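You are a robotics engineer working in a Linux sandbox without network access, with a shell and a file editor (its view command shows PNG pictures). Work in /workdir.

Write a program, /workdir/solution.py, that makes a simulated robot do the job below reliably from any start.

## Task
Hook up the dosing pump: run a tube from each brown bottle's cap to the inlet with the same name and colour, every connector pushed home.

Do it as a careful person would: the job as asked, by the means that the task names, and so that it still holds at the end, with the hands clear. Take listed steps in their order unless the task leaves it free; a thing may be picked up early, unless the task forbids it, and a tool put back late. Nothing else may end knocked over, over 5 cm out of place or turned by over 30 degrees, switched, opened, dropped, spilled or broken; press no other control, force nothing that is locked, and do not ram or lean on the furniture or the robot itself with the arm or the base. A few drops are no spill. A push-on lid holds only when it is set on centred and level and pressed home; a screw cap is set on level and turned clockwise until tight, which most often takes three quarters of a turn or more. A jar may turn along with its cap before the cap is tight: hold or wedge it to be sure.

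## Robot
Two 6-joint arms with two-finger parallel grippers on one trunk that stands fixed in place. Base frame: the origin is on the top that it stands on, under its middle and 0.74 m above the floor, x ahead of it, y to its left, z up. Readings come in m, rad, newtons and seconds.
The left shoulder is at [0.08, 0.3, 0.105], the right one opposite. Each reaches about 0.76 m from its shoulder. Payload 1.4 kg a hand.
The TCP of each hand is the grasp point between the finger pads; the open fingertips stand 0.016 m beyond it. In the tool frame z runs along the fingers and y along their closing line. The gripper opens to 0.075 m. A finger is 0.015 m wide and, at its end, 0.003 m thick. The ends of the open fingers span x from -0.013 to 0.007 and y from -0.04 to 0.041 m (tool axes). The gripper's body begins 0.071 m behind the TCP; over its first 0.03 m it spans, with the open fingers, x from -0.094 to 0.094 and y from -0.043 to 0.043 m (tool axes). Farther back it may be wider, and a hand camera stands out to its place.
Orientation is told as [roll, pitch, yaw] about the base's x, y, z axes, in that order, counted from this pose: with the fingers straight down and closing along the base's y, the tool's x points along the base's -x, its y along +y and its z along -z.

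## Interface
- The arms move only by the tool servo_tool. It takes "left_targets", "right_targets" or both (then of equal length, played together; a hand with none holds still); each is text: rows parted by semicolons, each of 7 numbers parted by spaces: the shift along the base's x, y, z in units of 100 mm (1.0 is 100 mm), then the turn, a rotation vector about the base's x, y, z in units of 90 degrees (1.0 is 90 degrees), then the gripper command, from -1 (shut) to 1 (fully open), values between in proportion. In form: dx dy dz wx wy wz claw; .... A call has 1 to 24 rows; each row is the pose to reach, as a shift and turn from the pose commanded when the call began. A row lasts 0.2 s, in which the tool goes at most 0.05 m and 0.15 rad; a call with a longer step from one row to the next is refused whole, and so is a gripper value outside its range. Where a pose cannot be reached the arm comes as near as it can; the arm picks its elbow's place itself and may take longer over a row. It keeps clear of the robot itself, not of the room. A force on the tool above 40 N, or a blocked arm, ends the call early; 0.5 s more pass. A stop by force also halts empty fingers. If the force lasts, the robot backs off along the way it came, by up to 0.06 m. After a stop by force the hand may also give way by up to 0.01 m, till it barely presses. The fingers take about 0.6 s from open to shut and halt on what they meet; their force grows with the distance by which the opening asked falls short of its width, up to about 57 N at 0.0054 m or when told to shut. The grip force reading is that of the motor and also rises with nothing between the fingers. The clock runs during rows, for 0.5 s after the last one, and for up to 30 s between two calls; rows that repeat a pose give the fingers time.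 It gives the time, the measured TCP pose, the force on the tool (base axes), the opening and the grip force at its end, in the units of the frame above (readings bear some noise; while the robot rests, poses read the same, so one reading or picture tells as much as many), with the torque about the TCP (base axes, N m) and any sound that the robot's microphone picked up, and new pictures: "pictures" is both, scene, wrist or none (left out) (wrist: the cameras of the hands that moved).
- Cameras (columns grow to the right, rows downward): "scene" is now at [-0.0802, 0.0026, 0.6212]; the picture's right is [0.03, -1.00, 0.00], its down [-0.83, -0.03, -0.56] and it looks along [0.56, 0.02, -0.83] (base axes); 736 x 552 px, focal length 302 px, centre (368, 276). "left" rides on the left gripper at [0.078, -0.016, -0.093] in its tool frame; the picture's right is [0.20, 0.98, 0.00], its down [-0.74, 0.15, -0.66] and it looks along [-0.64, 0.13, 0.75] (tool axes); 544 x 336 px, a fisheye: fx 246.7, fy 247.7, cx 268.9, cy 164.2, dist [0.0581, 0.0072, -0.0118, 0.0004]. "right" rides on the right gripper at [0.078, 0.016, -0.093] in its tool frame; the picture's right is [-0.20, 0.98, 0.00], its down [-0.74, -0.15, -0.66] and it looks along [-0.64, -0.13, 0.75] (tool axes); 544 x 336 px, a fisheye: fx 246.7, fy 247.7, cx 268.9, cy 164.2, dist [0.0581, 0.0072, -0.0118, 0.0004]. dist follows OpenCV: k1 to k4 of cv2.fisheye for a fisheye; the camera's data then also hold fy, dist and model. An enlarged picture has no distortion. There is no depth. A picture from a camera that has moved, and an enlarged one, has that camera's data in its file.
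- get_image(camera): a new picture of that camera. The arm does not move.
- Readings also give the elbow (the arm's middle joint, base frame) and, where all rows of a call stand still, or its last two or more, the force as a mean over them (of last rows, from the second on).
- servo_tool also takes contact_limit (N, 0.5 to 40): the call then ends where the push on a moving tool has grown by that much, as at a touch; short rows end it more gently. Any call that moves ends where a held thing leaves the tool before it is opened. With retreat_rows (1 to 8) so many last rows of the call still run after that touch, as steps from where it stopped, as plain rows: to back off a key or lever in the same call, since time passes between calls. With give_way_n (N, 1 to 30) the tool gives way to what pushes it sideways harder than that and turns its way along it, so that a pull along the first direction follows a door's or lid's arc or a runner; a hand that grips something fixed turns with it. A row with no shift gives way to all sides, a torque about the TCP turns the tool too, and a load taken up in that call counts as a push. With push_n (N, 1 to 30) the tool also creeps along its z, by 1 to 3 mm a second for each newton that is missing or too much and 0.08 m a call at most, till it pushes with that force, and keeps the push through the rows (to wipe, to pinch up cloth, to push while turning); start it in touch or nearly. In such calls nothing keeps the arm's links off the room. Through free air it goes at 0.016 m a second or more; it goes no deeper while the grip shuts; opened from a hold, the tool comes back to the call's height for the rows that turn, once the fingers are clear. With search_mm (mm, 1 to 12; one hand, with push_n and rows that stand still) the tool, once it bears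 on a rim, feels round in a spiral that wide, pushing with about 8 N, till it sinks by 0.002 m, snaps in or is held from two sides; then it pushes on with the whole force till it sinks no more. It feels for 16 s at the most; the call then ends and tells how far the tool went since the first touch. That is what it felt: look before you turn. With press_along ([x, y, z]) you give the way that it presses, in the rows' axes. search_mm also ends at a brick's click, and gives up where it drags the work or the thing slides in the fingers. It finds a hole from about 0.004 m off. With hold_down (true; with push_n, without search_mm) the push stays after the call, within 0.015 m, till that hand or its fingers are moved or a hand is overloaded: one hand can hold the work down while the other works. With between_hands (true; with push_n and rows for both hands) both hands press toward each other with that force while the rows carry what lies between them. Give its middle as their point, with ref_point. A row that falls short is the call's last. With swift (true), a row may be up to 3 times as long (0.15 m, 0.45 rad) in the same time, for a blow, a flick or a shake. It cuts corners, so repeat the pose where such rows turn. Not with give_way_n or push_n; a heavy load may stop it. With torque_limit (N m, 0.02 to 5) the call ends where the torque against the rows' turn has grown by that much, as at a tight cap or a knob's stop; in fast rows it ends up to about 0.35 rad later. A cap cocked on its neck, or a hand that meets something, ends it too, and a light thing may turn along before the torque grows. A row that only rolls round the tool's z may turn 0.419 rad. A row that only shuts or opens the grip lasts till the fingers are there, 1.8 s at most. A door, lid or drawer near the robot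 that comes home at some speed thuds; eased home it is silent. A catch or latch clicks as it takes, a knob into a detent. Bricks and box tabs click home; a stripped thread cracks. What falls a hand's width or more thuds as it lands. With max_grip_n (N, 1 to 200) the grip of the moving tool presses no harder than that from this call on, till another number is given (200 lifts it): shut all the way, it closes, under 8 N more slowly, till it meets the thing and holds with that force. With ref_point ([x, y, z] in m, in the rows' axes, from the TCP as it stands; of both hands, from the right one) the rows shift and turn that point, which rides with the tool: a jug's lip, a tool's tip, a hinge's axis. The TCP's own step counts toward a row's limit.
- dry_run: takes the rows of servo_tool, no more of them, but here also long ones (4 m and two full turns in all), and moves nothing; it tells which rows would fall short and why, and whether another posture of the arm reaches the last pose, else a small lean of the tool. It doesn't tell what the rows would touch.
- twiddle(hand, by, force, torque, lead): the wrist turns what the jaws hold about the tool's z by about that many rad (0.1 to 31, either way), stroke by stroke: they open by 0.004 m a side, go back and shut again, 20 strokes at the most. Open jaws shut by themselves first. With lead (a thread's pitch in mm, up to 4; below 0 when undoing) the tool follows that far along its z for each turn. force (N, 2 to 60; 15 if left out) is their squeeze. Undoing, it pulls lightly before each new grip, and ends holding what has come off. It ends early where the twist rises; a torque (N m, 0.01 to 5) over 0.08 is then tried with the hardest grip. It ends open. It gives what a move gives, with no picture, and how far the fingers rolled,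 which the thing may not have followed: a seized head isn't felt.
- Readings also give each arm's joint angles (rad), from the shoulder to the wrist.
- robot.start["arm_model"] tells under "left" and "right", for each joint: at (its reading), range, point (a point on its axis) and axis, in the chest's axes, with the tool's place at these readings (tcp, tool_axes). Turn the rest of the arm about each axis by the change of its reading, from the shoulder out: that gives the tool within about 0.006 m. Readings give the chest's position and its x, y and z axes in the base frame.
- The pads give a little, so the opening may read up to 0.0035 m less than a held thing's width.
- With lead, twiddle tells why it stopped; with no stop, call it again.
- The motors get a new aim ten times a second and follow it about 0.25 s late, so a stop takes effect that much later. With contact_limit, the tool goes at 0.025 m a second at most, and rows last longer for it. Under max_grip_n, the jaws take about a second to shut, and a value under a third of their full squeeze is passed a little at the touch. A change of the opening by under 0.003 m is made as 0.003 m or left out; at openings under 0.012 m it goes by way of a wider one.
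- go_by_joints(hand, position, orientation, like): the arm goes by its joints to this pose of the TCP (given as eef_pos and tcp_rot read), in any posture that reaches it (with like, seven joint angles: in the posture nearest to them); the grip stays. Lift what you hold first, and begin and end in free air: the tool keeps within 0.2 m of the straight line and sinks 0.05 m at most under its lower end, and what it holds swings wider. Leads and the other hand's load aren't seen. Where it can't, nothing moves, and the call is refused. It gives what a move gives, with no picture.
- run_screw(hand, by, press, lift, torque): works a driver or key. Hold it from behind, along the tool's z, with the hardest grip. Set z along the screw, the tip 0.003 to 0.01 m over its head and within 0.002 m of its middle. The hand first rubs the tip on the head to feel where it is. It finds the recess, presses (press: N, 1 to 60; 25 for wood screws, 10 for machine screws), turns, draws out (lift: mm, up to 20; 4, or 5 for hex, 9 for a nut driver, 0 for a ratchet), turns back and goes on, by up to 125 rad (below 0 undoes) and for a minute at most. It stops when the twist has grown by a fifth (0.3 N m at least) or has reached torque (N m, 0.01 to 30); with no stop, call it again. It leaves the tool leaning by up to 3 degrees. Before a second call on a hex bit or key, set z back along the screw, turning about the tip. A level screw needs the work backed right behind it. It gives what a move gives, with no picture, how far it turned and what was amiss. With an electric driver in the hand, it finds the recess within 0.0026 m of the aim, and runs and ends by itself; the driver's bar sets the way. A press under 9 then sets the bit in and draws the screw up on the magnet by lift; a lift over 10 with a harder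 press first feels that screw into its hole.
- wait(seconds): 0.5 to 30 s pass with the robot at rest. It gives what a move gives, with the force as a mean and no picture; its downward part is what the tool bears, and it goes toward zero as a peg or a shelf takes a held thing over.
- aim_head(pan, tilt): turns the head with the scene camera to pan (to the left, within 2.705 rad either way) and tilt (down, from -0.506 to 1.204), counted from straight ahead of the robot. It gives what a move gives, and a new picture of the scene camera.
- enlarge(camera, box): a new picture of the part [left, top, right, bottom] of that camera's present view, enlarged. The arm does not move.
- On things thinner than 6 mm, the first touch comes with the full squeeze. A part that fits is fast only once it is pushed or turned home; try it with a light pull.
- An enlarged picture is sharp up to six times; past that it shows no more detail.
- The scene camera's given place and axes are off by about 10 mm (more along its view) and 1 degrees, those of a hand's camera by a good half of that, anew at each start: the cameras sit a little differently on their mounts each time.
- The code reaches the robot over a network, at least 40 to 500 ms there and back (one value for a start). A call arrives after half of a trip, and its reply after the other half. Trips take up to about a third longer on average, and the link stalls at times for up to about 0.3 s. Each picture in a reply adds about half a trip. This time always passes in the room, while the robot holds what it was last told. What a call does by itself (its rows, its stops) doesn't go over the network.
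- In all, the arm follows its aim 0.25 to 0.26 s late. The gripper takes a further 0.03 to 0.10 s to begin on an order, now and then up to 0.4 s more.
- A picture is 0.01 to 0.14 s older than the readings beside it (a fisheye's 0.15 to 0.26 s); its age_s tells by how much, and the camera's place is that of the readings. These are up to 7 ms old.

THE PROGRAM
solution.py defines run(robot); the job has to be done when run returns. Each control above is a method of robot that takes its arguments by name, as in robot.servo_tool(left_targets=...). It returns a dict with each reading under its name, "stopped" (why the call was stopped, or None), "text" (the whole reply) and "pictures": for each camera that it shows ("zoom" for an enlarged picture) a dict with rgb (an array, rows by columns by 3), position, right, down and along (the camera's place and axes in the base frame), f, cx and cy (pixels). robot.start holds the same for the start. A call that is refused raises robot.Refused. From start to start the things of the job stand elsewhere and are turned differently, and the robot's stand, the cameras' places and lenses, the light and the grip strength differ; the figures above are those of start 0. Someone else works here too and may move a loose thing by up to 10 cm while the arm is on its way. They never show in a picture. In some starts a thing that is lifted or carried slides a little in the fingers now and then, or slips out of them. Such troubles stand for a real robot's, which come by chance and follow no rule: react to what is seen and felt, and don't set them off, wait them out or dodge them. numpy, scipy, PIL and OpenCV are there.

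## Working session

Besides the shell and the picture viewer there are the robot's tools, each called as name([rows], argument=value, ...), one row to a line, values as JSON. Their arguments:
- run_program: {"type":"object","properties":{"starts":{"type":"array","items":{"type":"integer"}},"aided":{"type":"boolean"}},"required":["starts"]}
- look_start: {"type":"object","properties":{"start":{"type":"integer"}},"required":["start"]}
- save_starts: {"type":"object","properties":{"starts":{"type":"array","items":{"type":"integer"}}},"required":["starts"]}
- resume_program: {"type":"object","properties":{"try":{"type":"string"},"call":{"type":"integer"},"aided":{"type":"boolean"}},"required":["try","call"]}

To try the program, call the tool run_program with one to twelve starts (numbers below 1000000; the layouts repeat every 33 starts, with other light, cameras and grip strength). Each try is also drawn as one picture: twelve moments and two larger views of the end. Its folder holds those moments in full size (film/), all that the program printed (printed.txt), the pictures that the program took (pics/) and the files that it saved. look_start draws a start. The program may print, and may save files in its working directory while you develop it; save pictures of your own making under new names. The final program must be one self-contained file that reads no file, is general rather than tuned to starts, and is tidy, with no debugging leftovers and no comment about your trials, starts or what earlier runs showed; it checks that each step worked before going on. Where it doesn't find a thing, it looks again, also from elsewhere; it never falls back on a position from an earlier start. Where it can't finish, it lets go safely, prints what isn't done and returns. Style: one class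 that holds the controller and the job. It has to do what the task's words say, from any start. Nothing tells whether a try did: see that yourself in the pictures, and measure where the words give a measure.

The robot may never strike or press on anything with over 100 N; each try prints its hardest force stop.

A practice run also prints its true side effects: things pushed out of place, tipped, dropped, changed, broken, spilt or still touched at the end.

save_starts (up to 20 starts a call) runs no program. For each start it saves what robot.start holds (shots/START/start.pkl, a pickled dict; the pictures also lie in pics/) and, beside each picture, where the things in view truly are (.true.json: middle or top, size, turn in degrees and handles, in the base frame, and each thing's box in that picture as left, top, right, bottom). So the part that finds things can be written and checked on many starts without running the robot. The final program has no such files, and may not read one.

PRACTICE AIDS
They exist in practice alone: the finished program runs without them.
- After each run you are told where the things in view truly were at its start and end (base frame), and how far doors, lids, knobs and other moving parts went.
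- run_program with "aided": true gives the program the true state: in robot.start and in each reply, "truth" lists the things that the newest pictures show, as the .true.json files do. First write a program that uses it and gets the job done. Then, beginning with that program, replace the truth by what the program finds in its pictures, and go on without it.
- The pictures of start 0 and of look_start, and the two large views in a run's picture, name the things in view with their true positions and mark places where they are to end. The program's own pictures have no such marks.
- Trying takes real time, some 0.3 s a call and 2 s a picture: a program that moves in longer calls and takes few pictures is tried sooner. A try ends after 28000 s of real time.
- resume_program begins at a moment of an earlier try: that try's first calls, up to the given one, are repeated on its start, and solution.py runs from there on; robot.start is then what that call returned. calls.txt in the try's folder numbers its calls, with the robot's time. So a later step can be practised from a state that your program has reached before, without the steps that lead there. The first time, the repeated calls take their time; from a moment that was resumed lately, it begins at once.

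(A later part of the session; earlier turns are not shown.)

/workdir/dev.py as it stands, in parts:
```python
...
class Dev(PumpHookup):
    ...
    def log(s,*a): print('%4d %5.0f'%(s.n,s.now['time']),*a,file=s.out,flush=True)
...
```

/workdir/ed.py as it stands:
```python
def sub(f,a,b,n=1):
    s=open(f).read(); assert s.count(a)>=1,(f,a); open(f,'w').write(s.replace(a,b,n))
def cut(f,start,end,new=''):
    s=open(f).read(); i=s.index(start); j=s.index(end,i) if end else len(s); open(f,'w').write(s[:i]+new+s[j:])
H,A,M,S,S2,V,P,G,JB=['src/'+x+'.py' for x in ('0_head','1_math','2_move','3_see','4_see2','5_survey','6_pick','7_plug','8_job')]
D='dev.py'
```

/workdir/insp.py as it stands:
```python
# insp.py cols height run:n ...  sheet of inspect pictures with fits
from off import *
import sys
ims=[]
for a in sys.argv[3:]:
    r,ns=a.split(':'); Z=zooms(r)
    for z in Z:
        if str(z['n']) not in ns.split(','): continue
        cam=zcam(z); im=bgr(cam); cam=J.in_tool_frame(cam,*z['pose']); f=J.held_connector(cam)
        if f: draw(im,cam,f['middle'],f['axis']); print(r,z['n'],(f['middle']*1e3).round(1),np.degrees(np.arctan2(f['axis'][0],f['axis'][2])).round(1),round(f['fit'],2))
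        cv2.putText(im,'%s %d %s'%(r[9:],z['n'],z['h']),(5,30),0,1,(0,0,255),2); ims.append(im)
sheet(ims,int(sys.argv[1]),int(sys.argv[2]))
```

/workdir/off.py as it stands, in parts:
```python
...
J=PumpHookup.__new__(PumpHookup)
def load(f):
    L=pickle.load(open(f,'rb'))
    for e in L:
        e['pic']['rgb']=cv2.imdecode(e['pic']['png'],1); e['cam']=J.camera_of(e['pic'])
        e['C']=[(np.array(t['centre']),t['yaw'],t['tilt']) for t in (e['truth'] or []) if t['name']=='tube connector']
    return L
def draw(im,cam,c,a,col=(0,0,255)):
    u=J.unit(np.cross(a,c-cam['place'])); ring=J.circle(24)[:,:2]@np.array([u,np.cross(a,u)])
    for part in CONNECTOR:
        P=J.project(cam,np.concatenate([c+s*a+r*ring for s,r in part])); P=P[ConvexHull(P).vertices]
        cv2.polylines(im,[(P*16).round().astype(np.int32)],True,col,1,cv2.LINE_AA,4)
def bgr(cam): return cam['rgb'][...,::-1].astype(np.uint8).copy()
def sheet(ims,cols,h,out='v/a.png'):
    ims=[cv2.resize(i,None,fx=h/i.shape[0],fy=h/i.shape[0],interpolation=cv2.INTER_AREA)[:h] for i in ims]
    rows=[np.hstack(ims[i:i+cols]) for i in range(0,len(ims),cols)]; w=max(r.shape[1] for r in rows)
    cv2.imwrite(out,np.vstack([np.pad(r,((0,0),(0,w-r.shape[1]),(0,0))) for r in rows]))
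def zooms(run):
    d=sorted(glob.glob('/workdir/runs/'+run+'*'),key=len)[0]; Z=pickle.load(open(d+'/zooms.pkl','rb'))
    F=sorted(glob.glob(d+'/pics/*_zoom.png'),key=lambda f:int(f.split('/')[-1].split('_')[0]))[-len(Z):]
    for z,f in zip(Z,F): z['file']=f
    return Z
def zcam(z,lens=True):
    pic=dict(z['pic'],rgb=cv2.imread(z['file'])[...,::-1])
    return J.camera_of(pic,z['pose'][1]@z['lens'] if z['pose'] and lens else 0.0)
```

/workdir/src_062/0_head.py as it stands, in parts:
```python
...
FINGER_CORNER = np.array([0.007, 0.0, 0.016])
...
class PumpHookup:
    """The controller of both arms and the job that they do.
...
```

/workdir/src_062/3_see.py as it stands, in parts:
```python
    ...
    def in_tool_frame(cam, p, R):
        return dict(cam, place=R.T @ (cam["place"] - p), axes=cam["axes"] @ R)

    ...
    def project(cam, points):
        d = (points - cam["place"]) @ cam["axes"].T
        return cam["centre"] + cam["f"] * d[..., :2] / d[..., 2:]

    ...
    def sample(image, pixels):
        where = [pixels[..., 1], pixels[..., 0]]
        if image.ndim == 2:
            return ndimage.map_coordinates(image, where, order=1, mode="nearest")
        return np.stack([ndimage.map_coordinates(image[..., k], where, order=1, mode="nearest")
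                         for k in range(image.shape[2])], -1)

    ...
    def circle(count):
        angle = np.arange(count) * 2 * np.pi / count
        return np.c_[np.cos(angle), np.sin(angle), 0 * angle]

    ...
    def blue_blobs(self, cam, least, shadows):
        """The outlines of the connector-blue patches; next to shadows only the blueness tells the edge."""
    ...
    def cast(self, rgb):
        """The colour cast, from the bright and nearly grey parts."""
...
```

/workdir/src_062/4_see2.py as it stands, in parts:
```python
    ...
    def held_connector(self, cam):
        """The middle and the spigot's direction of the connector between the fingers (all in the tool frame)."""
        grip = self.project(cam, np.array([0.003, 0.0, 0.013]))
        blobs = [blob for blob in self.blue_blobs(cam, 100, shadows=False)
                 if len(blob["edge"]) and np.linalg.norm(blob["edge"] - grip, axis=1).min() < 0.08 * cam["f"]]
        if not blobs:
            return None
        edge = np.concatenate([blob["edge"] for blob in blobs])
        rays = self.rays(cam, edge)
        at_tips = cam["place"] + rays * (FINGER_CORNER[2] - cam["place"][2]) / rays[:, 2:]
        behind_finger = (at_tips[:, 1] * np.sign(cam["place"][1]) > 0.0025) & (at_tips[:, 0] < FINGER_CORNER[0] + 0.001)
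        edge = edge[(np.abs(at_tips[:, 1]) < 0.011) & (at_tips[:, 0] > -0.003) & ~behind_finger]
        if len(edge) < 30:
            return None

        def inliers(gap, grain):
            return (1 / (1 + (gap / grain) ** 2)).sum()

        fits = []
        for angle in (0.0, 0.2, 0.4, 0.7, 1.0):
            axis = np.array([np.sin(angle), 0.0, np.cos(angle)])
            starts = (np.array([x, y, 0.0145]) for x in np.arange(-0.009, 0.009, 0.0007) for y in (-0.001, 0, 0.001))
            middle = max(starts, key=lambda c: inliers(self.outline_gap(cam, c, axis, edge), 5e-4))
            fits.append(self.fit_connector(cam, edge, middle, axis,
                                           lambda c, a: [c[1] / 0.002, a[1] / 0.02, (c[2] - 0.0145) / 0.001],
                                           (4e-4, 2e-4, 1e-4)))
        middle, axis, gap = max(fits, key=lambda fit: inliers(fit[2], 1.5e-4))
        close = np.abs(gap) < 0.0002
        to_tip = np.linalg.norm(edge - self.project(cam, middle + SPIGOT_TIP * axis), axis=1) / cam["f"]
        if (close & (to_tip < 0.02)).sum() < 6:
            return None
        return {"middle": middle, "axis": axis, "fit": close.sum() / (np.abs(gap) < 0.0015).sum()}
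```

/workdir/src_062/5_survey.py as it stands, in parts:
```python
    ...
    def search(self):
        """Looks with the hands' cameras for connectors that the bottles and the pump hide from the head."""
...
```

```bash
cd /workdir && python3 insp.py 3 420 063_start59:758,806,808 063_start61:914,1047,1049; python3 - <<'EOF'
import glob,re,numpy as np
Y=[]
for d in sorted(glob.glob('runs/06[23]_start*')):
    for l in open(d+'/log.txt'):
        m=re.search(r"inspect (left|right) True \('\((\S+) (\S+) (\S+)\)', (\S+), (\S+), (\S+)\)",l)
        if m: Y.append([m[1]=='left']+[float(x) for x in m.groups()[1:]]+[int(d.split('start')[1]),int(l.split()[0])])
Y=np.array(Y); Y=Y[Y[:,4]<35]
for h in (0,1):
    X=Y[Y[:,0]==h]; print(h,len(X),'my',np.percentile(X[:,2],[0,1,10,50,90,99,100]),'ay',np.percentile(X[:,5],[0,1,10,50,90,99,100]),'fit',np.percentile(X[:,6],[0,1,10,50]))
print(Y[(abs(Y[:,2])>1.5)|(abs(Y[:,5])>2)|(Y[:,6]<0.65)])
EOF
```

```text
063_start59 758 [-1.5 -3.5 15.7] 4.9 0.61
063_start59 808 [10.4 -2.9 14. ] 72.3 0.6
0 209 my [-0.3  -0.1   0.18  0.7   1.3   1.6   1.8 ] ay [-3.2   -1.992 -1.1   -0.5    0.22   0.792  1.4  ] fit [0.71   0.7608 0.82   0.88  ]
1 205 my [-3.5   -3.196 -2.2   -1.2    0.2    0.796  0.9  ] ay [-0.3   -0.2    0.     0.7    2.86   5.388  5.8  ] fit [0.56   0.5808 0.694  0.84  ]
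[[ 1.00e+00  2.80e+00 -1.70e+00  1.54e+01  2.63e+01  1.00e-01  8.40e-01
   3.40e+01  1.33e+02]
 [ 1.00e+00  1.00e-01 -1.60e+00  1.53e+01  1.98e+01  5.00e-01  8.20e-01
   3.40e+01  5.53e+02]
 [ 1.00e+00  2.00e-01 -1.60e+00  1.52e+01  1.99e+01  6.00e-01  8.90e-01
   3.40e+01  5.85e+02]
 [ 1.00e+00  7.00e-01 -1.90e+00  1.54e+01  2.34e+01  8.00e-01  8.60e-01
   4.20e+01  1.65e+02]
 [ 1.00e+00 -1.70e+00 -1.70e+00  1.61e+01  1.07e+01  4.00e-01  6.50e-01
   4.20e+01  3.36e+02]
 [ 1.00e+00 -1.40e+00 -1.60e+00  1.53e+01  1.06e+01  3.00e-01  7.70e-01
   4.20e+01  3.83e+02]
 [ 1.00e+00 -4.00e-01 -1.90e+00  1.50e+01  2.15e+01  6.00e-01  8.80e-01
   4.20e+01  4.94e+02]
 [ 1.00e+00 -1.00e-01 -2.20e+00  1.49e+01  2.17e+01  6.00e-01  8.80e-01
   4.20e+01  5.28e+02]
 [ 0.00e+00 -2.40e+00  1.60e+00  1.55e+01  6.80e+00 -1.50e+00  9.30e-01
   4.20e+01  5.65e+02]
 [ 1.00e+00 -2.90e+00 -3.30e+00  1.58e+01  5.80e+00  4.10e+00  8.00e-01
   4.20e+01  6.92e+02]
 [ 1.00e+00 -2.00e+00 -1.00e+00  1.58e+01  1.51e+01  2.90e+00  6.50e-01
   4.40e+01  3.40e+02]
 [ 0.00e+00 -2.00e+00  8.00e-01  1.41e+01  4.60e+00 -2.90e+00  9.90e-01
   4.40e+01  5.55e+02]
 [ 0.00e+00 -2.00e+00  1.30e+00  1.51e+01  4.80e+00 -3.20e+00  9.10e-01
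   4.40e+01  5.94e+02]
 [ 1.00e+00 -2.20e+00 -1.00e+00  1.57e+01  6.90e+00  5.00e+00  7.20e-01
   4.40e+01  7.26e+02]
 [ 1.00e+00 -0.00e+00 -1.70e+00  1.44e+01  2.78e+01  5.00e-01  8.70e-01
   4.70e+01  1.31e+02]
 [ 1.00e+00 -6.00e-01 -1.90e+00  1.44e+01  2.79e+01  7.00e-01  8.80e-01
   4.70e+01  1.63e+02]
 [ 1.00e+00 -2.00e+00 -2.00e+00  1.52e+01  1.25e+01  0.00e+00  7.50e-01
   4.70e+01  3.34e+02]
 [ 1.00e+00 -6.00e-01 -1.80e+00  1.47e+01  1.27e+01  2.00e-01  8.30e-01
   4.70e+01  3.91e+02]
 [ 1.00e+00  4.00e-01 -1.80e+00  1.46e+01  2.39e+01  3.00e-01  8.80e-01
   4.70e+01  5.17e+02]
 [ 1.00e+00  2.00e-01 -2.20e+00  1.51e+01  2.43e+01  7.00e-01  8.80e-01
   4.70e+01  5.50e+02]
 [ 1.00e+00 -4.40e+00 -1.60e+00  1.46e+01  9.50e+00  0.00e+00  7.80e-01
   4.70e+01  7.18e+02]
 [ 1.00e+00 -3.80e+00 -1.90e+00  1.38e+01  9.70e+00 -0.00e+00  9.60e-01
   4.70e+01  7.66e+02]
 [ 1.00e+00 -3.00e-01 -2.00e+00  1.54e+01  2.48e+01  8.00e-01  8.50e-01
   4.90e+01  1.32e+02]
 [ 1.00e+00 -1.70e+00 -1.70e+00  1.55e+01  1.03e+01  6.00e-01  7.90e-01
   4.90e+01  3.58e+02]
 [ 1.00e+00  3.00e-01 -1.70e+00  1.49e+01  2.17e+01  8.00e-01  8.30e-01
   4.90e+01  5.22e+02]
 [ 1.00e+00  7.00e-01 -2.00e+00  1.56e+01  2.20e+01  1.10e+00  8.70e-01
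   4.90e+01  5.69e+02]
 [ 1.00e+00  1.00e-01 -2.10e+00  1.57e+01  8.50e+00  1.60e+00  8.60e-01
   4.90e+01  7.55e+02]
 [ 1.00e+00  3.00e-01 -2.20e+00  1.65e+01  8.50e+00  1.40e+00  7.90e-01
   4.90e+01  8.33e+02]
 [ 1.00e+00 -1.90e+00 -1.10e+00  1.57e+01  6.40e+00  4.20e+00  7.70e-01
   5.00e+01  6.86e+02]
 [ 0.00e+00 -2.10e+00  1.60e+00  1.61e+01  1.73e+01 -1.60e+00  9.40e-01
   5.30e+01  2.17e+02]
 [ 1.00e+00 -3.00e-01 -1.20e+00  1.64e+01  9.20e+00  1.50e+00  6.40e-01
   5.30e+01  3.51e+02]
 [ 0.00e+00 -7.00e-01  1.60e+00  1.53e+01  2.72e+01 -1.10e+00  9.50e-01
   5.30e+01  3.58e+02]
 [ 0.00e+00  1.00e+00  1.80e+00  1.39e+01  1.83e+01 -5.00e-01  8.90e-01
   5.30e+01  5.73e+02]
 [ 1.00e+00 -2.00e+00 -2.30e+00  1.64e+01  1.11e+01  4.70e+00  6.70e-01
   5.30e+01  7.05e+02]
 [ 1.00e+00  7.00e-01 -1.90e+00  1.67e+01  1.36e+01  1.20e+00  8.20e-01
   5.50e+01  3.67e+02]
 [ 1.00e+00  1.70e+00 -1.80e+00  1.59e+01  1.32e+01  1.70e+00  8.60e-01
   5.50e+01  4.45e+02]
 [ 1.00e+00 -1.20e+00 -1.60e+00  1.58e+01  2.26e+01  1.10e+00  9.30e-01
   5.50e+01  5.83e+02]
 [ 1.00e+00 -8.00e-01 -2.10e+00  1.56e+01  6.40e+00  2.80e+00  6.60e-01
   5.50e+01  7.73e+02]
 [ 1.00e+00  1.70e+00 -2.20e+00  1.57e+01  2.20e+01  2.00e-01  8.50e-01
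   4.20e+01  1.28e+02]
 [ 1.00e+00  1.80e+00 -1.70e+00  1.59e+01  2.23e+01  4.00e-01  8.50e-01
   4.20e+01  1.59e+02]
 [ 0.00e+00  4.00e-01  1.60e+00  1.56e+01  1.64e+01 -6.00e-01  8.90e-01
   4.20e+01  3.09e+02]
 [ 1.00e+00 -1.90e+00 -1.90e+00  1.67e+01  1.21e+01  1.00e+00  7.20e-01
   4.20e+01  3.33e+02]
 [ 1.00e+00 -1.20e+00 -1.80e+00  1.54e+01  1.19e+01  7.00e-01  8.00e-01
   4.20e+01  3.71e+02]
 [ 1.00e+00 -5.00e-01 -1.80e+00  1.52e+01  2.08e+01  5.00e-01  8.10e-01
   4.20e+01  4.82e+02]
 [ 1.00e+00  2.00e-01 -2.20e+00  1.53e+01  2.10e+01  7.00e-01  8.80e-01
   4.20e+01  5.14e+02]
 [ 0.00e+00  7.00e-01  1.60e+00  1.53e+01  2.29e+01  0.00e+00  8.70e-01
   4.20e+01  6.48e+02]
 [ 1.00e+00 -2.80e+00 -2.80e+00  1.53e+01  6.00e+00  4.40e+00  8.00e-01
   4.20e+01  6.73e+02]
 [ 1.00e+00 -2.00e+00 -2.70e+00  1.56e+01  7.20e+00  2.20e+00  5.70e-01
   4.20e+01  7.23e+02]
 [ 1.00e+00 -2.40e+00 -1.10e+00  1.56e+01  1.55e+01  3.80e+00  7.00e-01
   4.40e+01  3.28e+02]
 [ 1.00e+00 -1.70e+00 -1.80e+00  1.48e+01  2.50e+01  6.00e-01  8.90e-01
   5.60e+01  1.32e+02]
 [ 1.00e+00 -2.00e+00 -1.60e+00  1.77e+01  1.47e+01  1.50e+00  8.10e-01
   5.60e+01  3.26e+02]
 [ 1.00e+00 -1.50e+00 -1.90e+00  1.57e+01  1.58e+01  9.00e-01  8.00e-01
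   5.60e+01  3.65e+02]
 [ 1.00e+00 -4.00e+00 -1.60e+00  1.51e+01  8.70e+00  8.00e-01  7.30e-01
   5.60e+01  6.61e+02]
 [ 1.00e+00 -3.10e+00 -1.70e+00  1.52e+01  9.10e+00  7.00e-01  8.00e-01
   5.60e+01  7.94e+02]
 [ 1.00e+00  1.00e-01 -1.60e+00  1.59e+01  1.88e+01  1.20e+00  8.60e-01
   5.80e+01  1.93e+02]
 [ 1.00e+00 -0.00e+00 -1.90e+00  1.63e+01  1.10e+01  3.20e+00  5.80e-01
   5.80e+01  3.89e+02]
 [ 1.00e+00  1.00e-01 -1.60e+00  1.65e+01  9.40e+00  2.00e+00  7.60e-01
   5.80e+01  4.70e+02]
 [ 1.00e+00 -4.20e+00 -2.40e+00  1.57e+01  4.10e+00  5.40e+00  8.50e-01
   5.80e+01  7.93e+02]
 [ 1.00e+00 -3.90e+00 -2.80e+00  1.60e+01  4.20e+00  5.60e+00  8.60e-01
   5.80e+01  8.58e+02]
 [ 1.00e+00 -2.30e+00 -2.50e+00  1.56e+01  1.42e+01  3.40e+00  6.00e-01
   5.90e+01  1.28e+02]
 [ 1.00e+00 -2.60e+00 -1.80e+00  1.57e+01  1.56e+01  8.00e-01  9.10e-01
   5.90e+01  1.61e+02]
 [ 1.00e+00 -1.00e+00 -2.70e+00  1.52e+01  1.15e+01  4.60e+00  6.40e-01
   5.90e+01  3.24e+02]
 [ 1.00e+00 -1.60e+00 -1.60e+00  1.59e+01  1.32e+01  1.10e+00  8.40e-01
   5.90e+01  3.66e+02]
 [ 1.00e+00 -1.10e+00 -1.70e+00  1.57e+01  2.03e+01  5.00e-01  7.70e-01
   5.90e+01  4.69e+02]
 [ 1.00e+00 -6.00e-01 -1.80e+00  1.58e+01  2.05e+01  9.00e-01  8.50e-01
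   5.90e+01  5.01e+02]
 [ 1.00e+00 -1.80e+00 -3.20e+00  1.62e+01  4.80e+00  4.90e+00  6.60e-01
   5.90e+01  6.73e+02]
 [ 1.00e+00 -1.50e+00 -3.50e+00  1.57e+01  4.90e+00  5.80e+00  6.10e-01
   5.90e+01  7.58e+02]
 [ 1.00e+00 -2.60e+00 -9.00e-01  1.58e+01  4.80e+00  4.30e+00  7.90e-01
   6.10e+01  4.04e+02]
 [ 1.00e+00 -1.70e+00 -4.00e-01  1.43e+01  5.60e+00  2.70e+00  9.90e-01
   6.10e+01  4.50e+02]
 [ 1.00e+00 -4.00e+00 -5.00e-01  1.48e+01  5.60e+00  2.60e+00  8.20e-01
   6.10e+01  8.58e+02]
 [ 1.00e+00 -3.90e+00 -7.00e-01  1.55e+01  5.40e+00  5.10e+00  7.30e-01
   6.10e+01  9.16e+02]
 [ 1.00e+00 -1.60e+00 -2.10e+00  1.54e+01  7.70e+00  3.20e+00  5.60e-01
   6.20e+01  3.24e+02]
 [ 1.00e+00 -1.00e-01 -1.20e+00  1.54e+01  3.00e-01  7.00e-01  6.40e-01
   6.20e+01  6.97e+02]
 [ 1.00e+00 -1.30e+00 -2.40e+00  1.61e+01  3.10e+00  3.20e+00  6.30e-01
   6.20e+01  7.46e+02]
 [ 1.00e+00  7.00e-01 -2.20e+00  1.63e+01  2.10e+01  1.40e+00  8.60e-01
   6.30e+01  1.33e+02]
 [ 1.00e+00  5.00e-01 -2.10e+00  1.66e+01  2.13e+01  1.70e+00  8.60e-01
   6.30e+01  1.79e+02]
 [ 1.00e+00  4.80e+00 -2.40e+00  1.76e+01  1.41e+01  2.20e+00  7.20e-01
   6.30e+01  3.51e+02]
 [ 1.00e+00  4.00e+00 -2.00e+00  1.85e+01  1.42e+01  1.40e+00  8.20e-01
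   6.30e+01  3.94e+02]
 [ 1.00e+00  1.50e+00 -2.20e+00  1.62e+01  1.78e+01  1.10e+00  8.40e-01
   6.30e+01  5.03e+02]
 [ 1.00e+00  1.50e+00 -2.20e+00  1.65e+01  1.82e+01  1.40e+00  9.70e-01
   6.30e+01  5.36e+02]
 [ 1.00e+00 -1.20e+00 -3.10e+00  1.60e+01  7.90e+00  3.60e+00  7.00e-01
   6.30e+01  7.07e+02]
 [ 1.00e+00 -8.00e-01 -2.30e+00  1.68e+01  6.00e+00  2.20e+00  7.50e-01
   6.30e+01  7.54e+02]
 [ 1.00e+00 -5.00e-01 -1.80e+00  1.59e+01  1.56e+01  8.00e-01  7.60e-01
   6.40e+01  3.33e+02]
 [ 0.00e+00 -1.90e+00  1.60e+00  1.47e+01  6.00e+00 -1.80e+00  8.70e-01
   6.40e+01  6.37e+02]
 [ 1.00e+00 -2.80e+00 -2.70e+00  1.54e+01  1.00e+00  4.80e+00  8.20e-01
   6.40e+01  7.72e+02]
 [ 1.00e+00 -2.50e+00 -3.00e+00  1.58e+01  1.40e+00  4.50e+00  7.60e-01
   6.40e+01  8.23e+02]
 [ 1.00e+00  9.00e-01 -1.60e+00  1.47e+01  2.59e+01  1.30e+00  8.50e-01
   6.50e+01  1.33e+02]
 [ 1.00e+00  1.60e+00 -1.50e+00  1.63e+01  1.44e+01  2.20e+00  8.40e-01
   6.50e+01  3.68e+02]
 [ 1.00e+00  1.20e+00 -1.60e+00  1.64e+01  1.43e+01  1.50e+00  8.30e-01
   6.50e+01  4.13e+02]
 [ 1.00e+00 -9.00e-01 -1.70e+00  1.61e+01  7.40e+00  1.30e+00  6.40e-01
   6.50e+01  7.37e+02]
 [ 1.00e+00 -9.00e-01 -1.50e+00  1.56e+01  7.50e+00  1.20e+00  6.40e-01
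   6.50e+01  7.85e+02]]
```

View /workdir/v/a.png

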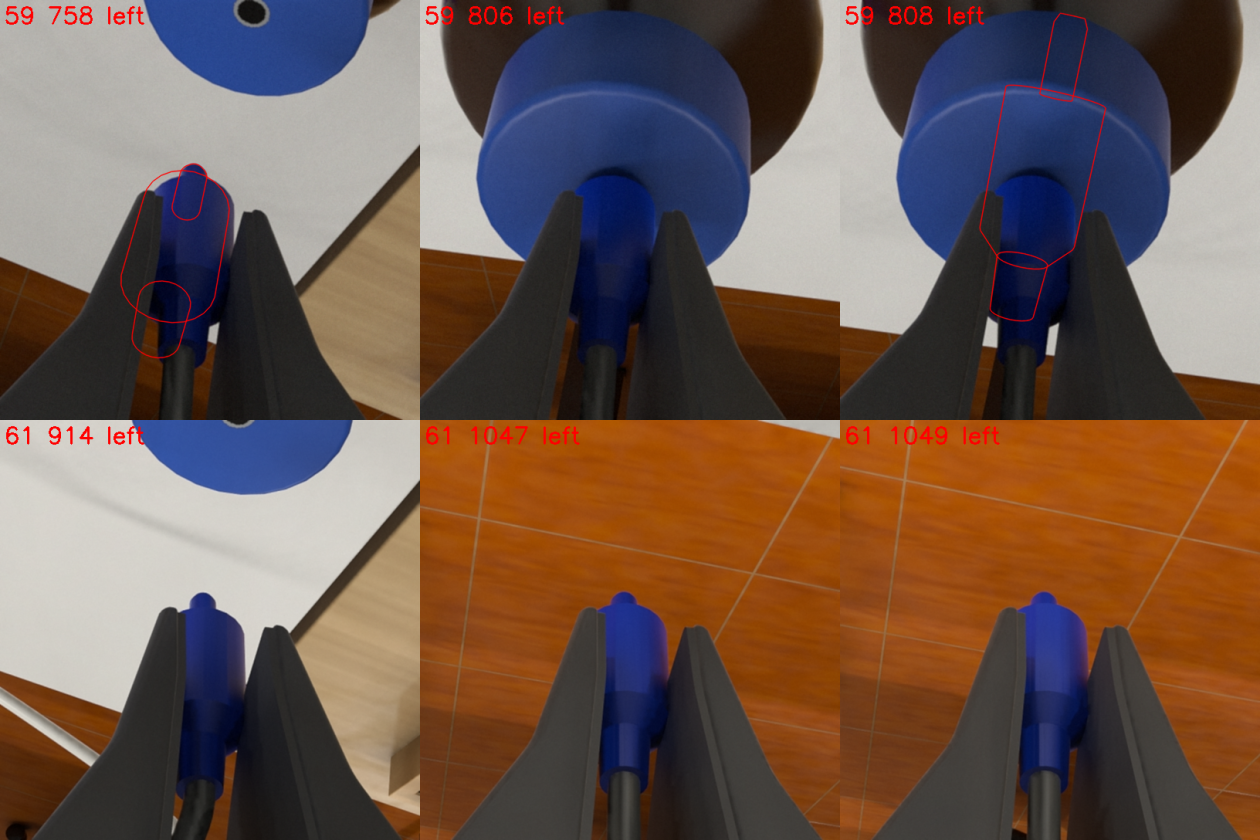

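```bash
cd /workdir && sed -n 1,150p src/3_see.py
```

```text
    # ---------------------------------------------------------------- pictures

    @staticmethod
    def camera_of(picture, shift=0.0):
        return {"rgb": np.asarray(picture["rgb"], np.float32), "place": np.array(picture["position"]) + shift,
                "axes": np.array([picture["right"], picture["down"], picture["along"]]),
                "f": picture["f"], "centre": np.array([picture["cx"], picture["cy"]]) - 0.5}

    @staticmethod
    def in_tool_frame(cam, p, R):
        return dict(cam, place=R.T @ (cam["place"] - p), axes=cam["axes"] @ R)

    def zoom(self, name, cam, pixel, half):
        """An enlarged picture about a pixel, kept within the camera's view."""
        size = np.array(cam["rgb"].shape[1::-1])
        half = np.minimum(half, size / 2)
        pixel = np.clip(pixel, half, size - half)
        box = [int(x) for x in np.r_[pixel - half, pixel + half]]
        return self.call("enlarge", camera=name, box=box)["pictures"]["zoom"]

    def head_view(self, y):
        """The head's view of the bench about this y."""
        centre = np.array([0.29, y, 0.03])
        half = 0.27 * self.head["f"] / np.linalg.norm(centre - self.head["place"])
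        return self.camera_of(self.zoom("scene", self.head, self.project(self.head, centre), [half, 0.75 * half]))

    def hand_view(self, hand, place, span):
        """The hand camera's view of what lies within `span` of a place."""
        p, R = self.pose(hand)
        mount = self.mount[hand]
        d = mount["axes"] @ (R.T @ (place - p) - mount["place"] - self.lens[hand])
        aside = np.hypot(d[0], d[1]) + 1e-9
        angle = np.arctan2(aside, d[2])
        pixel = mount["centre"] + mount["f"] * angle * (1 + 0.06 * angle**2) * d[:2] / aside
        half = max(45.0, mount["f"] * np.arctan(span / np.linalg.norm(d)))
        return self.camera_of(self.zoom(hand, mount, pixel, [half, half]), R @ self.lens[hand])

    @staticmethod
    def project(cam, points):
        d = (points - cam["place"]) @ cam["axes"].T
        return cam["centre"] + cam["f"] * d[..., :2] / d[..., 2:]

    @staticmethod
    def rays(cam, pixels):
        d = (pixels - cam["centre"]) / cam["f"]
        return d @ cam["axes"][:2] + cam["axes"][2]

    def on_level(self, cam, pixels, height):
        ray = self.rays(cam, pixels)
        return cam["place"] + ray * (height - cam["place"][2]) / ray[..., 2:]

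    @staticmethod
    def sample(image, pixels):
        where = [pixels[..., 1], pixels[..., 0]]
        if image.ndim == 2:
            return ndimage.map_coordinates(image, where, order=1, mode="nearest")
        return np.stack([ndimage.map_coordinates(image[..., k], where, order=1, mode="nearest")
                         for k in range(image.shape[2])], -1)

    @staticmethod
    def chroma(rgb):
        """Hue and saturation as one complex number."""
        r, g, b = np.moveaxis(rgb, -1, 0)
        return (r - (g + b) / 2 + 0.866j * (g - b)) / (rgb.max(-1) + 10)

    @staticmethod
    def circle(count):
        angle = np.arange(count) * 2 * np.pi / count
        return np.c_[np.cos(angle), np.sin(angle), 0 * angle]

    def sharpen(self, rgb, points, normals):
        """Moves points along their normals to where the colour changes most steeply."""
        steps = np.linspace(-3, 3, 13)
        for _ in range(2):
            profile = self.sample(rgb, points[:, None] + steps[:, None] * normals[:, None])
            change = (np.diff(profile, axis=1) ** 2).sum(-1) + 1e-9
            points = points + normals * ((change @ (steps[1:] + steps[:-1]) / 2) / change.sum(1))[:, None]
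        return points

    # ---------------------------------------------------------------- seeing connectors

    def blue_blobs(self, cam, least, shadows):
        """The outlines of the connector-blue patches; next to shadows only the blueness tells the edge."""
        rgb = cv2.GaussianBlur(cam["rgb"], (0, 0), 0.8)
        rgb = rgb / self.cast(rgb)
        blue = rgb[..., 2] - rgb[..., :2].max(-1)
        mask = ((blue > 0.3 * (rgb[..., 2] + 20)) & (rgb[..., 0] < rgb[..., 1] + 0.25 * blue + 4)).astype(np.uint8)
        mask = cv2.morphologyEx(mask, cv2.MORPH_CLOSE, np.ones((3, 3), np.uint8))
        blobs = []
        for contour in cv2.findContours(mask, cv2.RETR_EXTERNAL, cv2.CHAIN_APPROX_NONE)[0]:
            if cv2.contourArea(contour) < least:
                continue
            points = contour[:, 0].astype(float)
            along = np.roll(points, -3, 0) - np.roll(points, 3, 0)
            normals = np.c_[-along[:, 1], along[:, 0]] / (np.linalg.norm(along, axis=1)[:, None] + 1e-9)
            inside = ((points > 1) & (points < np.array(mask.shape[::-1]) - 2)).all(1)
            every = max(1, len(points) // 400)
            edge = self.sharpen(blue[..., None] if shadows else rgb, points[inside][::every], normals[inside][::every])
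            blobs.append({"edge": edge, "moments": cv2.moments(contour), "cut": not inside.all()})
        return blobs

    def cast(self, rgb):
        """The colour cast, from the bright and nearly grey parts."""
        pixels = rgb[::4, ::4].reshape(-1, 3)
        grey = pixels[(np.abs(self.chroma(pixels)) < 0.25) & (pixels.min(1) > 90) & (pixels.max(1) < 252)]
        if len(grey) < 100:
            return np.ones(3, np.float32)
        colour = np.median(grey, 0)
        return colour / colour.mean()

    def outline_gap(self, cam, middle, axis, pixels):
        """How far (m) each pixel lies outside the silhouette of a connector in this pose."""
        u = self.unit(np.cross(axis, middle - cam["place"]))
        ring = self.circle(24)[:, :2] @ np.array([u, np.cross(axis, u)])
        gaps = []
        for part in CONNECTOR:
            points = np.concatenate([middle + s * axis + r * ring for s, r in part])
            sides = ConvexHull(self.project(cam, points)).equations
            gaps.append((pixels @ sides[:, :2].T + sides[:, 2]).max(1))
        return np.min(gaps, 0) * np.linalg.norm(middle - cam["place"]) / cam["f"]

    def fit_connector(self, cam, edge, middle, axis, prior, grains):
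        """Fits a connector to edge pixels, from coarse to fine; returns its pose and the gaps."""
        for grain in grains:
            u = self.unit(np.cross(axis, middle - cam["place"]))
            across = np.array([u, np.cross(axis, u)])

            def pose(x):
                return middle + x[:3] * 1e-3, self.unit(axis + x[3:] @ across * 0.05)

            def misfit(x):
                gap = self.outline_gap(cam, *pose(x), edge) / grain
                return np.r_[gap * np.sqrt(60 / len(edge) / (1 + gap**2 / 4)), prior(*pose(x))]

            middle, axis = pose(least_squares(misfit, np.zeros(5), diff_step=None, max_nfev=15).x)
        return middle, axis, self.outline_gap(cam, middle, axis, edge)

    def lying_connectors(self, cam, level, slack):
        """All connectors that lie about level at a height that is known within `slack`."""
        found = []
        size = cam["f"] / np.linalg.norm(self.on_level(cam, cam["centre"], level) - cam["place"])
        for blob in self.blue_blobs(cam, 70e-6 * size**2, shadows=True):
            if blob["cut"]:
                continue
            m = blob["moments"]
            pixel = np.array([m["m10"], m["m01"]]) / m["m00"]
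            if self.rays(cam, pixel)[2] > -0.3:
                continue
            flat = self.on_level(cam, blob["edge"], level)
            middle = self.on_level(cam, pixel, level)
```

```bash
cd /workdir && cat > ie.py <<'EOF'
# ie.py cols h run:n,... : edge points used in held_connector
from off import *
import sys
ims=[]
orig=PumpHookup.fit_connector
for a in sys.argv[3:]:
    r,ns=a.split(':'); Z=zooms(r)
    for z in Z:
        if str(z['n']) not in ns.split(','): continue
        cam=zcam(z); im=np.clip((bgr(cam)/255.)**0.6*255,0,255).astype(np.uint8); cam=J.in_tool_frame(cam,*z['pose']); E=[]
        def fc(s,cam,edge,*a):
            E.append(edge); r=orig(s,cam,edge,*a); print('   ',(r[0]*1e3).round(1),np.degrees(np.arctan2(r[1][0],r[1][2])).round(1),np.degrees(r[1][1]).round(1),(1/(1+(r[2]/1.5e-4)**2)).sum().round()); return r
        PumpHookup.fit_connector=fc
        f=J.held_connector(cam)
        for b in J.blue_blobs(cam,100,False):
            for e in b['edge']: cv2.circle(im,tuple((e*16).astype(int)),12,(0,255,255),-1,cv2.LINE_AA,4)
        for e in E[0] if E else []: cv2.circle(im,tuple((e*16).astype(int)),16,(0,255,0),-1,cv2.LINE_AA,4)
        if f: draw(im,cam,f['middle'],f['axis']); print(r,z['n'],(f['middle']*1e3).round(1),np.degrees(np.arctan2(f['axis'][0],f['axis'][2])).round(1),round(f['fit'],2))
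        h,w=im.shape[:2]; im=im[h//4:h*7//8,w//4:w*3//4].copy()
        cv2.putText(im,'%s %d %s'%(r[9:],z['n'],z['h']),(5,30),0,0.7,(0,0,255),2); ims.append(im)
sheet(ims,int(sys.argv[1]),int(sys.argv[2]))
EOF
python3 ie.py 4 480 063_start59:758,128,94 063_start61:914,1047 063_start58:858 062_start44:555 063_start64:823
```

```text
    [-2.3 -2.5 15.6] 14.2 3.4 120.0
    [-2.3 -2.5 15.6] 14.2 3.4 120.0
    [-2.3 -2.5 15.6] 14.2 3.4 120.0
    [-2.3 -2.5 15.6] 14.2 3.4 120.0
    [-0.7  0.8 14.4] 61.6 0.6 38.0
063_start59 128 [-2.3 -2.5 15.6] 14.2 0.6
    [-1.5 -3.5 15.7] 4.9 5.8 98.0
    [-1.5 -3.5 15.7] 4.9 5.8 98.0
    [-1.5 -3.5 15.7] 4.9 5.8 98.0
    [-11.2   0.8  13.7] 57.2 -0.0 64.0
    [-11.    0.8  13.7] 57.2 0.0 62.0
063_start59 758 [-1.5 -3.5 15.7] 4.9 0.61
    [-4.3 -0.8 15.2] 5.6 4.0 90.0
    [-4.3 -0.8 15.2] 5.6 4.0 90.0
    [-4.7 -1.2 14.2] 29.6 1.7 94.0
    [-4.7 -1.2 14.2] 29.6 1.7 94.0
    [-4.7 -1.2 14.2] 29.6 1.7 94.0
    [-2.9 -0.7 15.1] 3.0 2.8 93.0
    [-2.9 -0.7 15.1] 3.0 2.8 93.0
    [-3.8 -0.6 14.5] 25.3 -2.2 97.0
    [-3.8 -0.6 14.5] 25.3 -2.2 97.0
    [-3.8 -0.6 14.5] 25.3 -2.2 97.0
    [-3.9 -2.8 16. ] 4.2 5.6 112.0
    [-3.9 -2.8 16. ] 4.2 5.6 112.0
    [-3.9 -2.8 16. ] 4.2 5.6 112.0
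    [-12.7   2.3  14. ] 50.2 -2.7 69.0
    [-10.6   1.6  13.9] 55.3 -1.9 54.0
063_start58 858 [-3.9 -2.8 16. ] 4.2 0.86
    [-2.   0.8 14.1] 4.6 -2.9 124.0
    [-2.   0.8 14.1] 4.6 -2.9 124.0
    [-2.   0.8 14.1] 4.6 -2.9 124.0
    [-3.2  0.7 14.5] 18.4 -1.2 108.0
    [-3.2  0.7 14.5] 18.4 -1.2 108.0
062_start44 555 [-2.   0.8 14.1] 4.6 0.99
    [-2.5 -3.  15.8] 1.4 4.5 99.0
    [-2.5 -3.  15.8] 1.4 4.5 99.0
    [-2.5 -3.  15.8] 1.4 4.5 99.0
    [-11.7   1.8  14.1] 55.8 -2.4 62.0
    [-11.7   1.8  14.1] 55.8 -2.4 61.0
063_start64 823 [-2.5 -3.  15.8] 1.4 0.76
```

View /workdir/v/a.png

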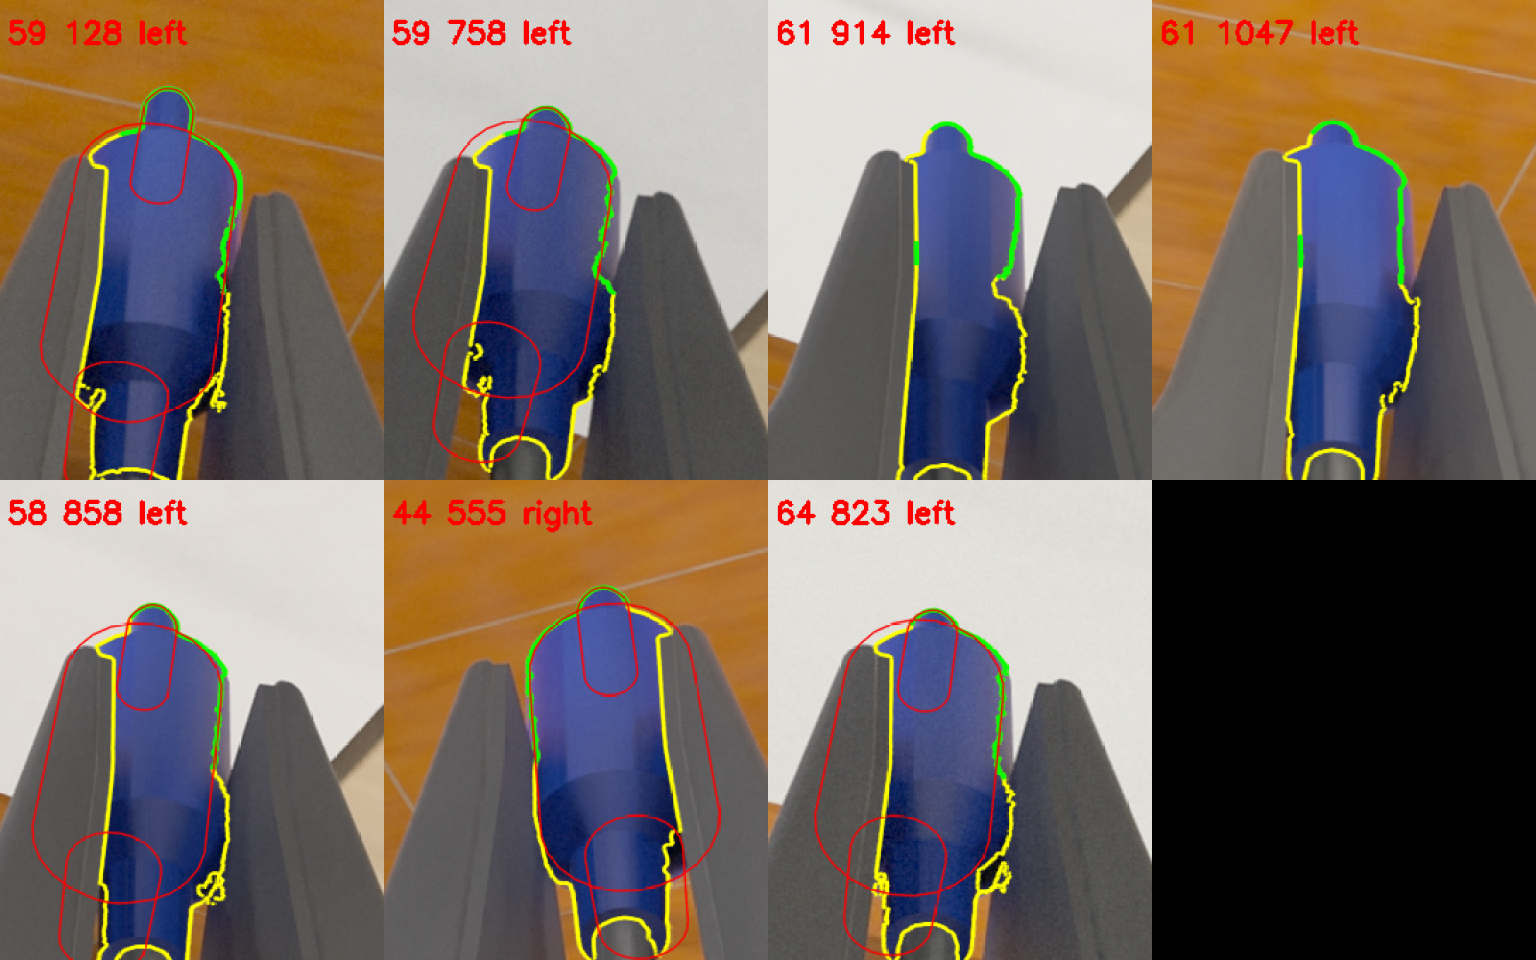

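```bash
cd /workdir && cat > ids.py <<'EOF'
from off import *
import re,sys
D=[]
for d in sorted(glob.glob('runs/06[23]_start*'))+sorted(glob.glob('runs/058_start*')):
    try: Z=zooms(d[5:])
    except Exception as e: print(d,e); continue
    ev=[]
    for l in open(d+'/log.txt'):
        m=re.match(r'\s*(\d+)\s+\d+ (pick|swing) (left|right)',l)
        if m: ev.append((int(m[1]),m[2],m[3]))
    for z in Z:
        if z['caller']==['inspect']:
            e=[x for x in ev if x[2]==z['h'] and x[0]<z['n']]
            z=dict(z,run=d[5:],grip=max(x[0] for x in e if x[1]=='pick'),swing=e[-1][0]); z.pop('truth'); D.append(z)
pickle.dump(D,open('insp.pkl','wb')); print(len(D))
EOF
python3 ids.py; python3 - <<'EOF'
from off import *
D=pickle.load(open('insp.pkl','rb'))
for r,n in (('063_start59',758),('063_start61',914),('063_start61',1047)):
    z=[z for z in D if z['run']==r and z['n']==n][0]; cam=zcam(z); rgb=cv2.GaussianBlur(cam['rgb'],(0,0),0.8); rgb/=J.cast(rgb); cam=J.in_tool_frame(cam,*z['pose'])
    px=J.project(cam,np.array([[0.0,y,0.016] for y in np.arange(0.001,0.0085,0.0005)]))
    print(rgb.shape,' '.join('%d,%d,%d'%tuple(c) for c in J.sample(rgb,px)))
EOF
```

```text
923
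(544, 544, 3) 32,36,76 37,37,74 37,37,66 43,40,65 54,47,67 72,64,76 28,28,38 28,28,35 29,29,36 33,33,35 36,35,36 34,34,36 34,33,36 36,35,37 36,35,37
(544, 544, 3) 20,30,89 23,33,89 24,33,88 27,34,87 40,40,83 43,42,82 50,47,85 65,59,94 118,111,129 208,208,209 208,208,209 42,42,47 41,41,47 41,42,47 41,42,47
(544, 544, 3) 34,48,127 35,49,129 33,47,125 33,45,123 33,44,119 34,39,109 39,38,101 47,38,94 62,39,79 87,50,84 130,61,17 63,36,28 35,30,38 37,32,39 39,34,39
```

```bash
cd /workdir && python3 - <<'EOF'
from ed import *
sub(S,'''            blobs.append({"edge": edge, "moments": cv2.moments(contour), "cut": not inside.all()})''',
'''            beyond = self.sample(rgb, edge + 4 * normals[inside][::every])
            blobs.append({"edge": edge, "clean": beyond[:, 2] - beyond[:, 1] < 0.15 * (beyond[:, 2] + 20),
                          "moments": cv2.moments(contour), "cut": not inside.all()})''')
cut(S2,'''        edge = np.concatenate([blob["edge"] for blob in blobs])''','''        if len(edge) < 30:''','''        edge = np.concatenate([blob["edge"][blob["clean"]] for blob in blobs])
        rays = self.rays(cam, edge)
        x, y, _ = (cam["place"] + rays * (FINGER_CORNER[2] - cam["place"][2]) / rays[:, 2:]).T
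        behind_finger = (y * np.sign(cam["place"][1]) > 0.0012) & (x < FINGER_CORNER[0] - 0.001)
        edge = edge[(np.abs(y) < 0.011) & (x > -0.02) & ~behind_finger]
''')
sub(S2,'a[1] / 0.02','a[1] / 0.003')
EOF
sed -n 27,62p src/4_see2.py; python3 ie.py 4 480 063_start59:758,128 063_start61:914,1047 063_start58:858 062_start44:555 063_start64:823 062_start45:408 | grep -v '^   '
```

```text
        return shift if np.linalg.norm(shift) < 0.02 and abs(seen[0, 0] - seen[1, 0]) < 0.003 else None

    def held_connector(self, cam):
        """The middle and the spigot's direction of the connector between the fingers (all in the tool frame)."""
        grip = self.project(cam, np.array([0.003, 0.0, 0.013]))
        blobs = [blob for blob in self.blue_blobs(cam, 100, shadows=False)
                 if len(blob["edge"]) and np.linalg.norm(blob["edge"] - grip, axis=1).min() < 0.08 * cam["f"]]
        if not blobs:
            return None
        edge = np.concatenate([blob["edge"][blob["clean"]] for blob in blobs])
        rays = self.rays(cam, edge)
        x, y, _ = (cam["place"] + rays * (FINGER_CORNER[2] - cam["place"][2]) / rays[:, 2:]).T
        behind_finger = (y * np.sign(cam["place"][1]) > 0.0012) & (x < FINGER_CORNER[0] - 0.001)
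        edge = edge[(np.abs(y) < 0.011) & (x > -0.02) & ~behind_finger]
        if len(edge) < 30:
            return None

        def inliers(gap, grain):
            return (1 / (1 + (gap / grain) ** 2)).sum()

        fits = []
        for angle in (0.0, 0.2, 0.4, 0.7, 1.0):
            axis = np.array([np.sin(angle), 0.0, np.cos(angle)])
            starts = (np.array([x, y, 0.0145]) for x in np.arange(-0.009, 0.009, 0.0007) for y in (-0.001, 0, 0.001))
            middle = max(starts, key=lambda c: inliers(self.outline_gap(cam, c, axis, edge), 5e-4))
            fits.append(self.fit_connector(cam, edge, middle, axis,
                                           lambda c, a: [c[1] / 0.002, a[1] / 0.003, (c[2] - 0.0145) / 0.001],
                                           (4e-4, 2e-4, 1e-4)))
        middle, axis, gap = max(fits, key=lambda fit: inliers(fit[2], 1.5e-4))
        close = np.abs(gap) < 0.0002
        to_tip = np.linalg.norm(edge - self.project(cam, middle + SPIGOT_TIP * axis), axis=1) / cam["f"]
        if (close & (to_tip < 0.02)).sum() < 6:
            return None
        return {"middle": middle, "axis": axis, "fit": close.sum() / (np.abs(gap) < 0.0015).sum()}

063_start59 128 [-3.1 -1.4 16.3] 15.4 0.87
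063_start59 758 [-1.8 -1.9 14.9] 7.0 0.92
063_start61 914 [-4.9  0.4 15.4] 7.4 0.71
063_start61 1047 [-3.8  0.7 15.8] 4.5 0.92
063_start58 858 [-4.1 -1.4 15.2] 6.3 0.95
062_start44 555 [-2.7  0.1 14.8] 5.9 0.85
063_start64 823 [-2.7 -1.6 15.4] 2.9 0.71
062_start45 408 [-5.2  0.8 12.4] 47.8 0.95
```

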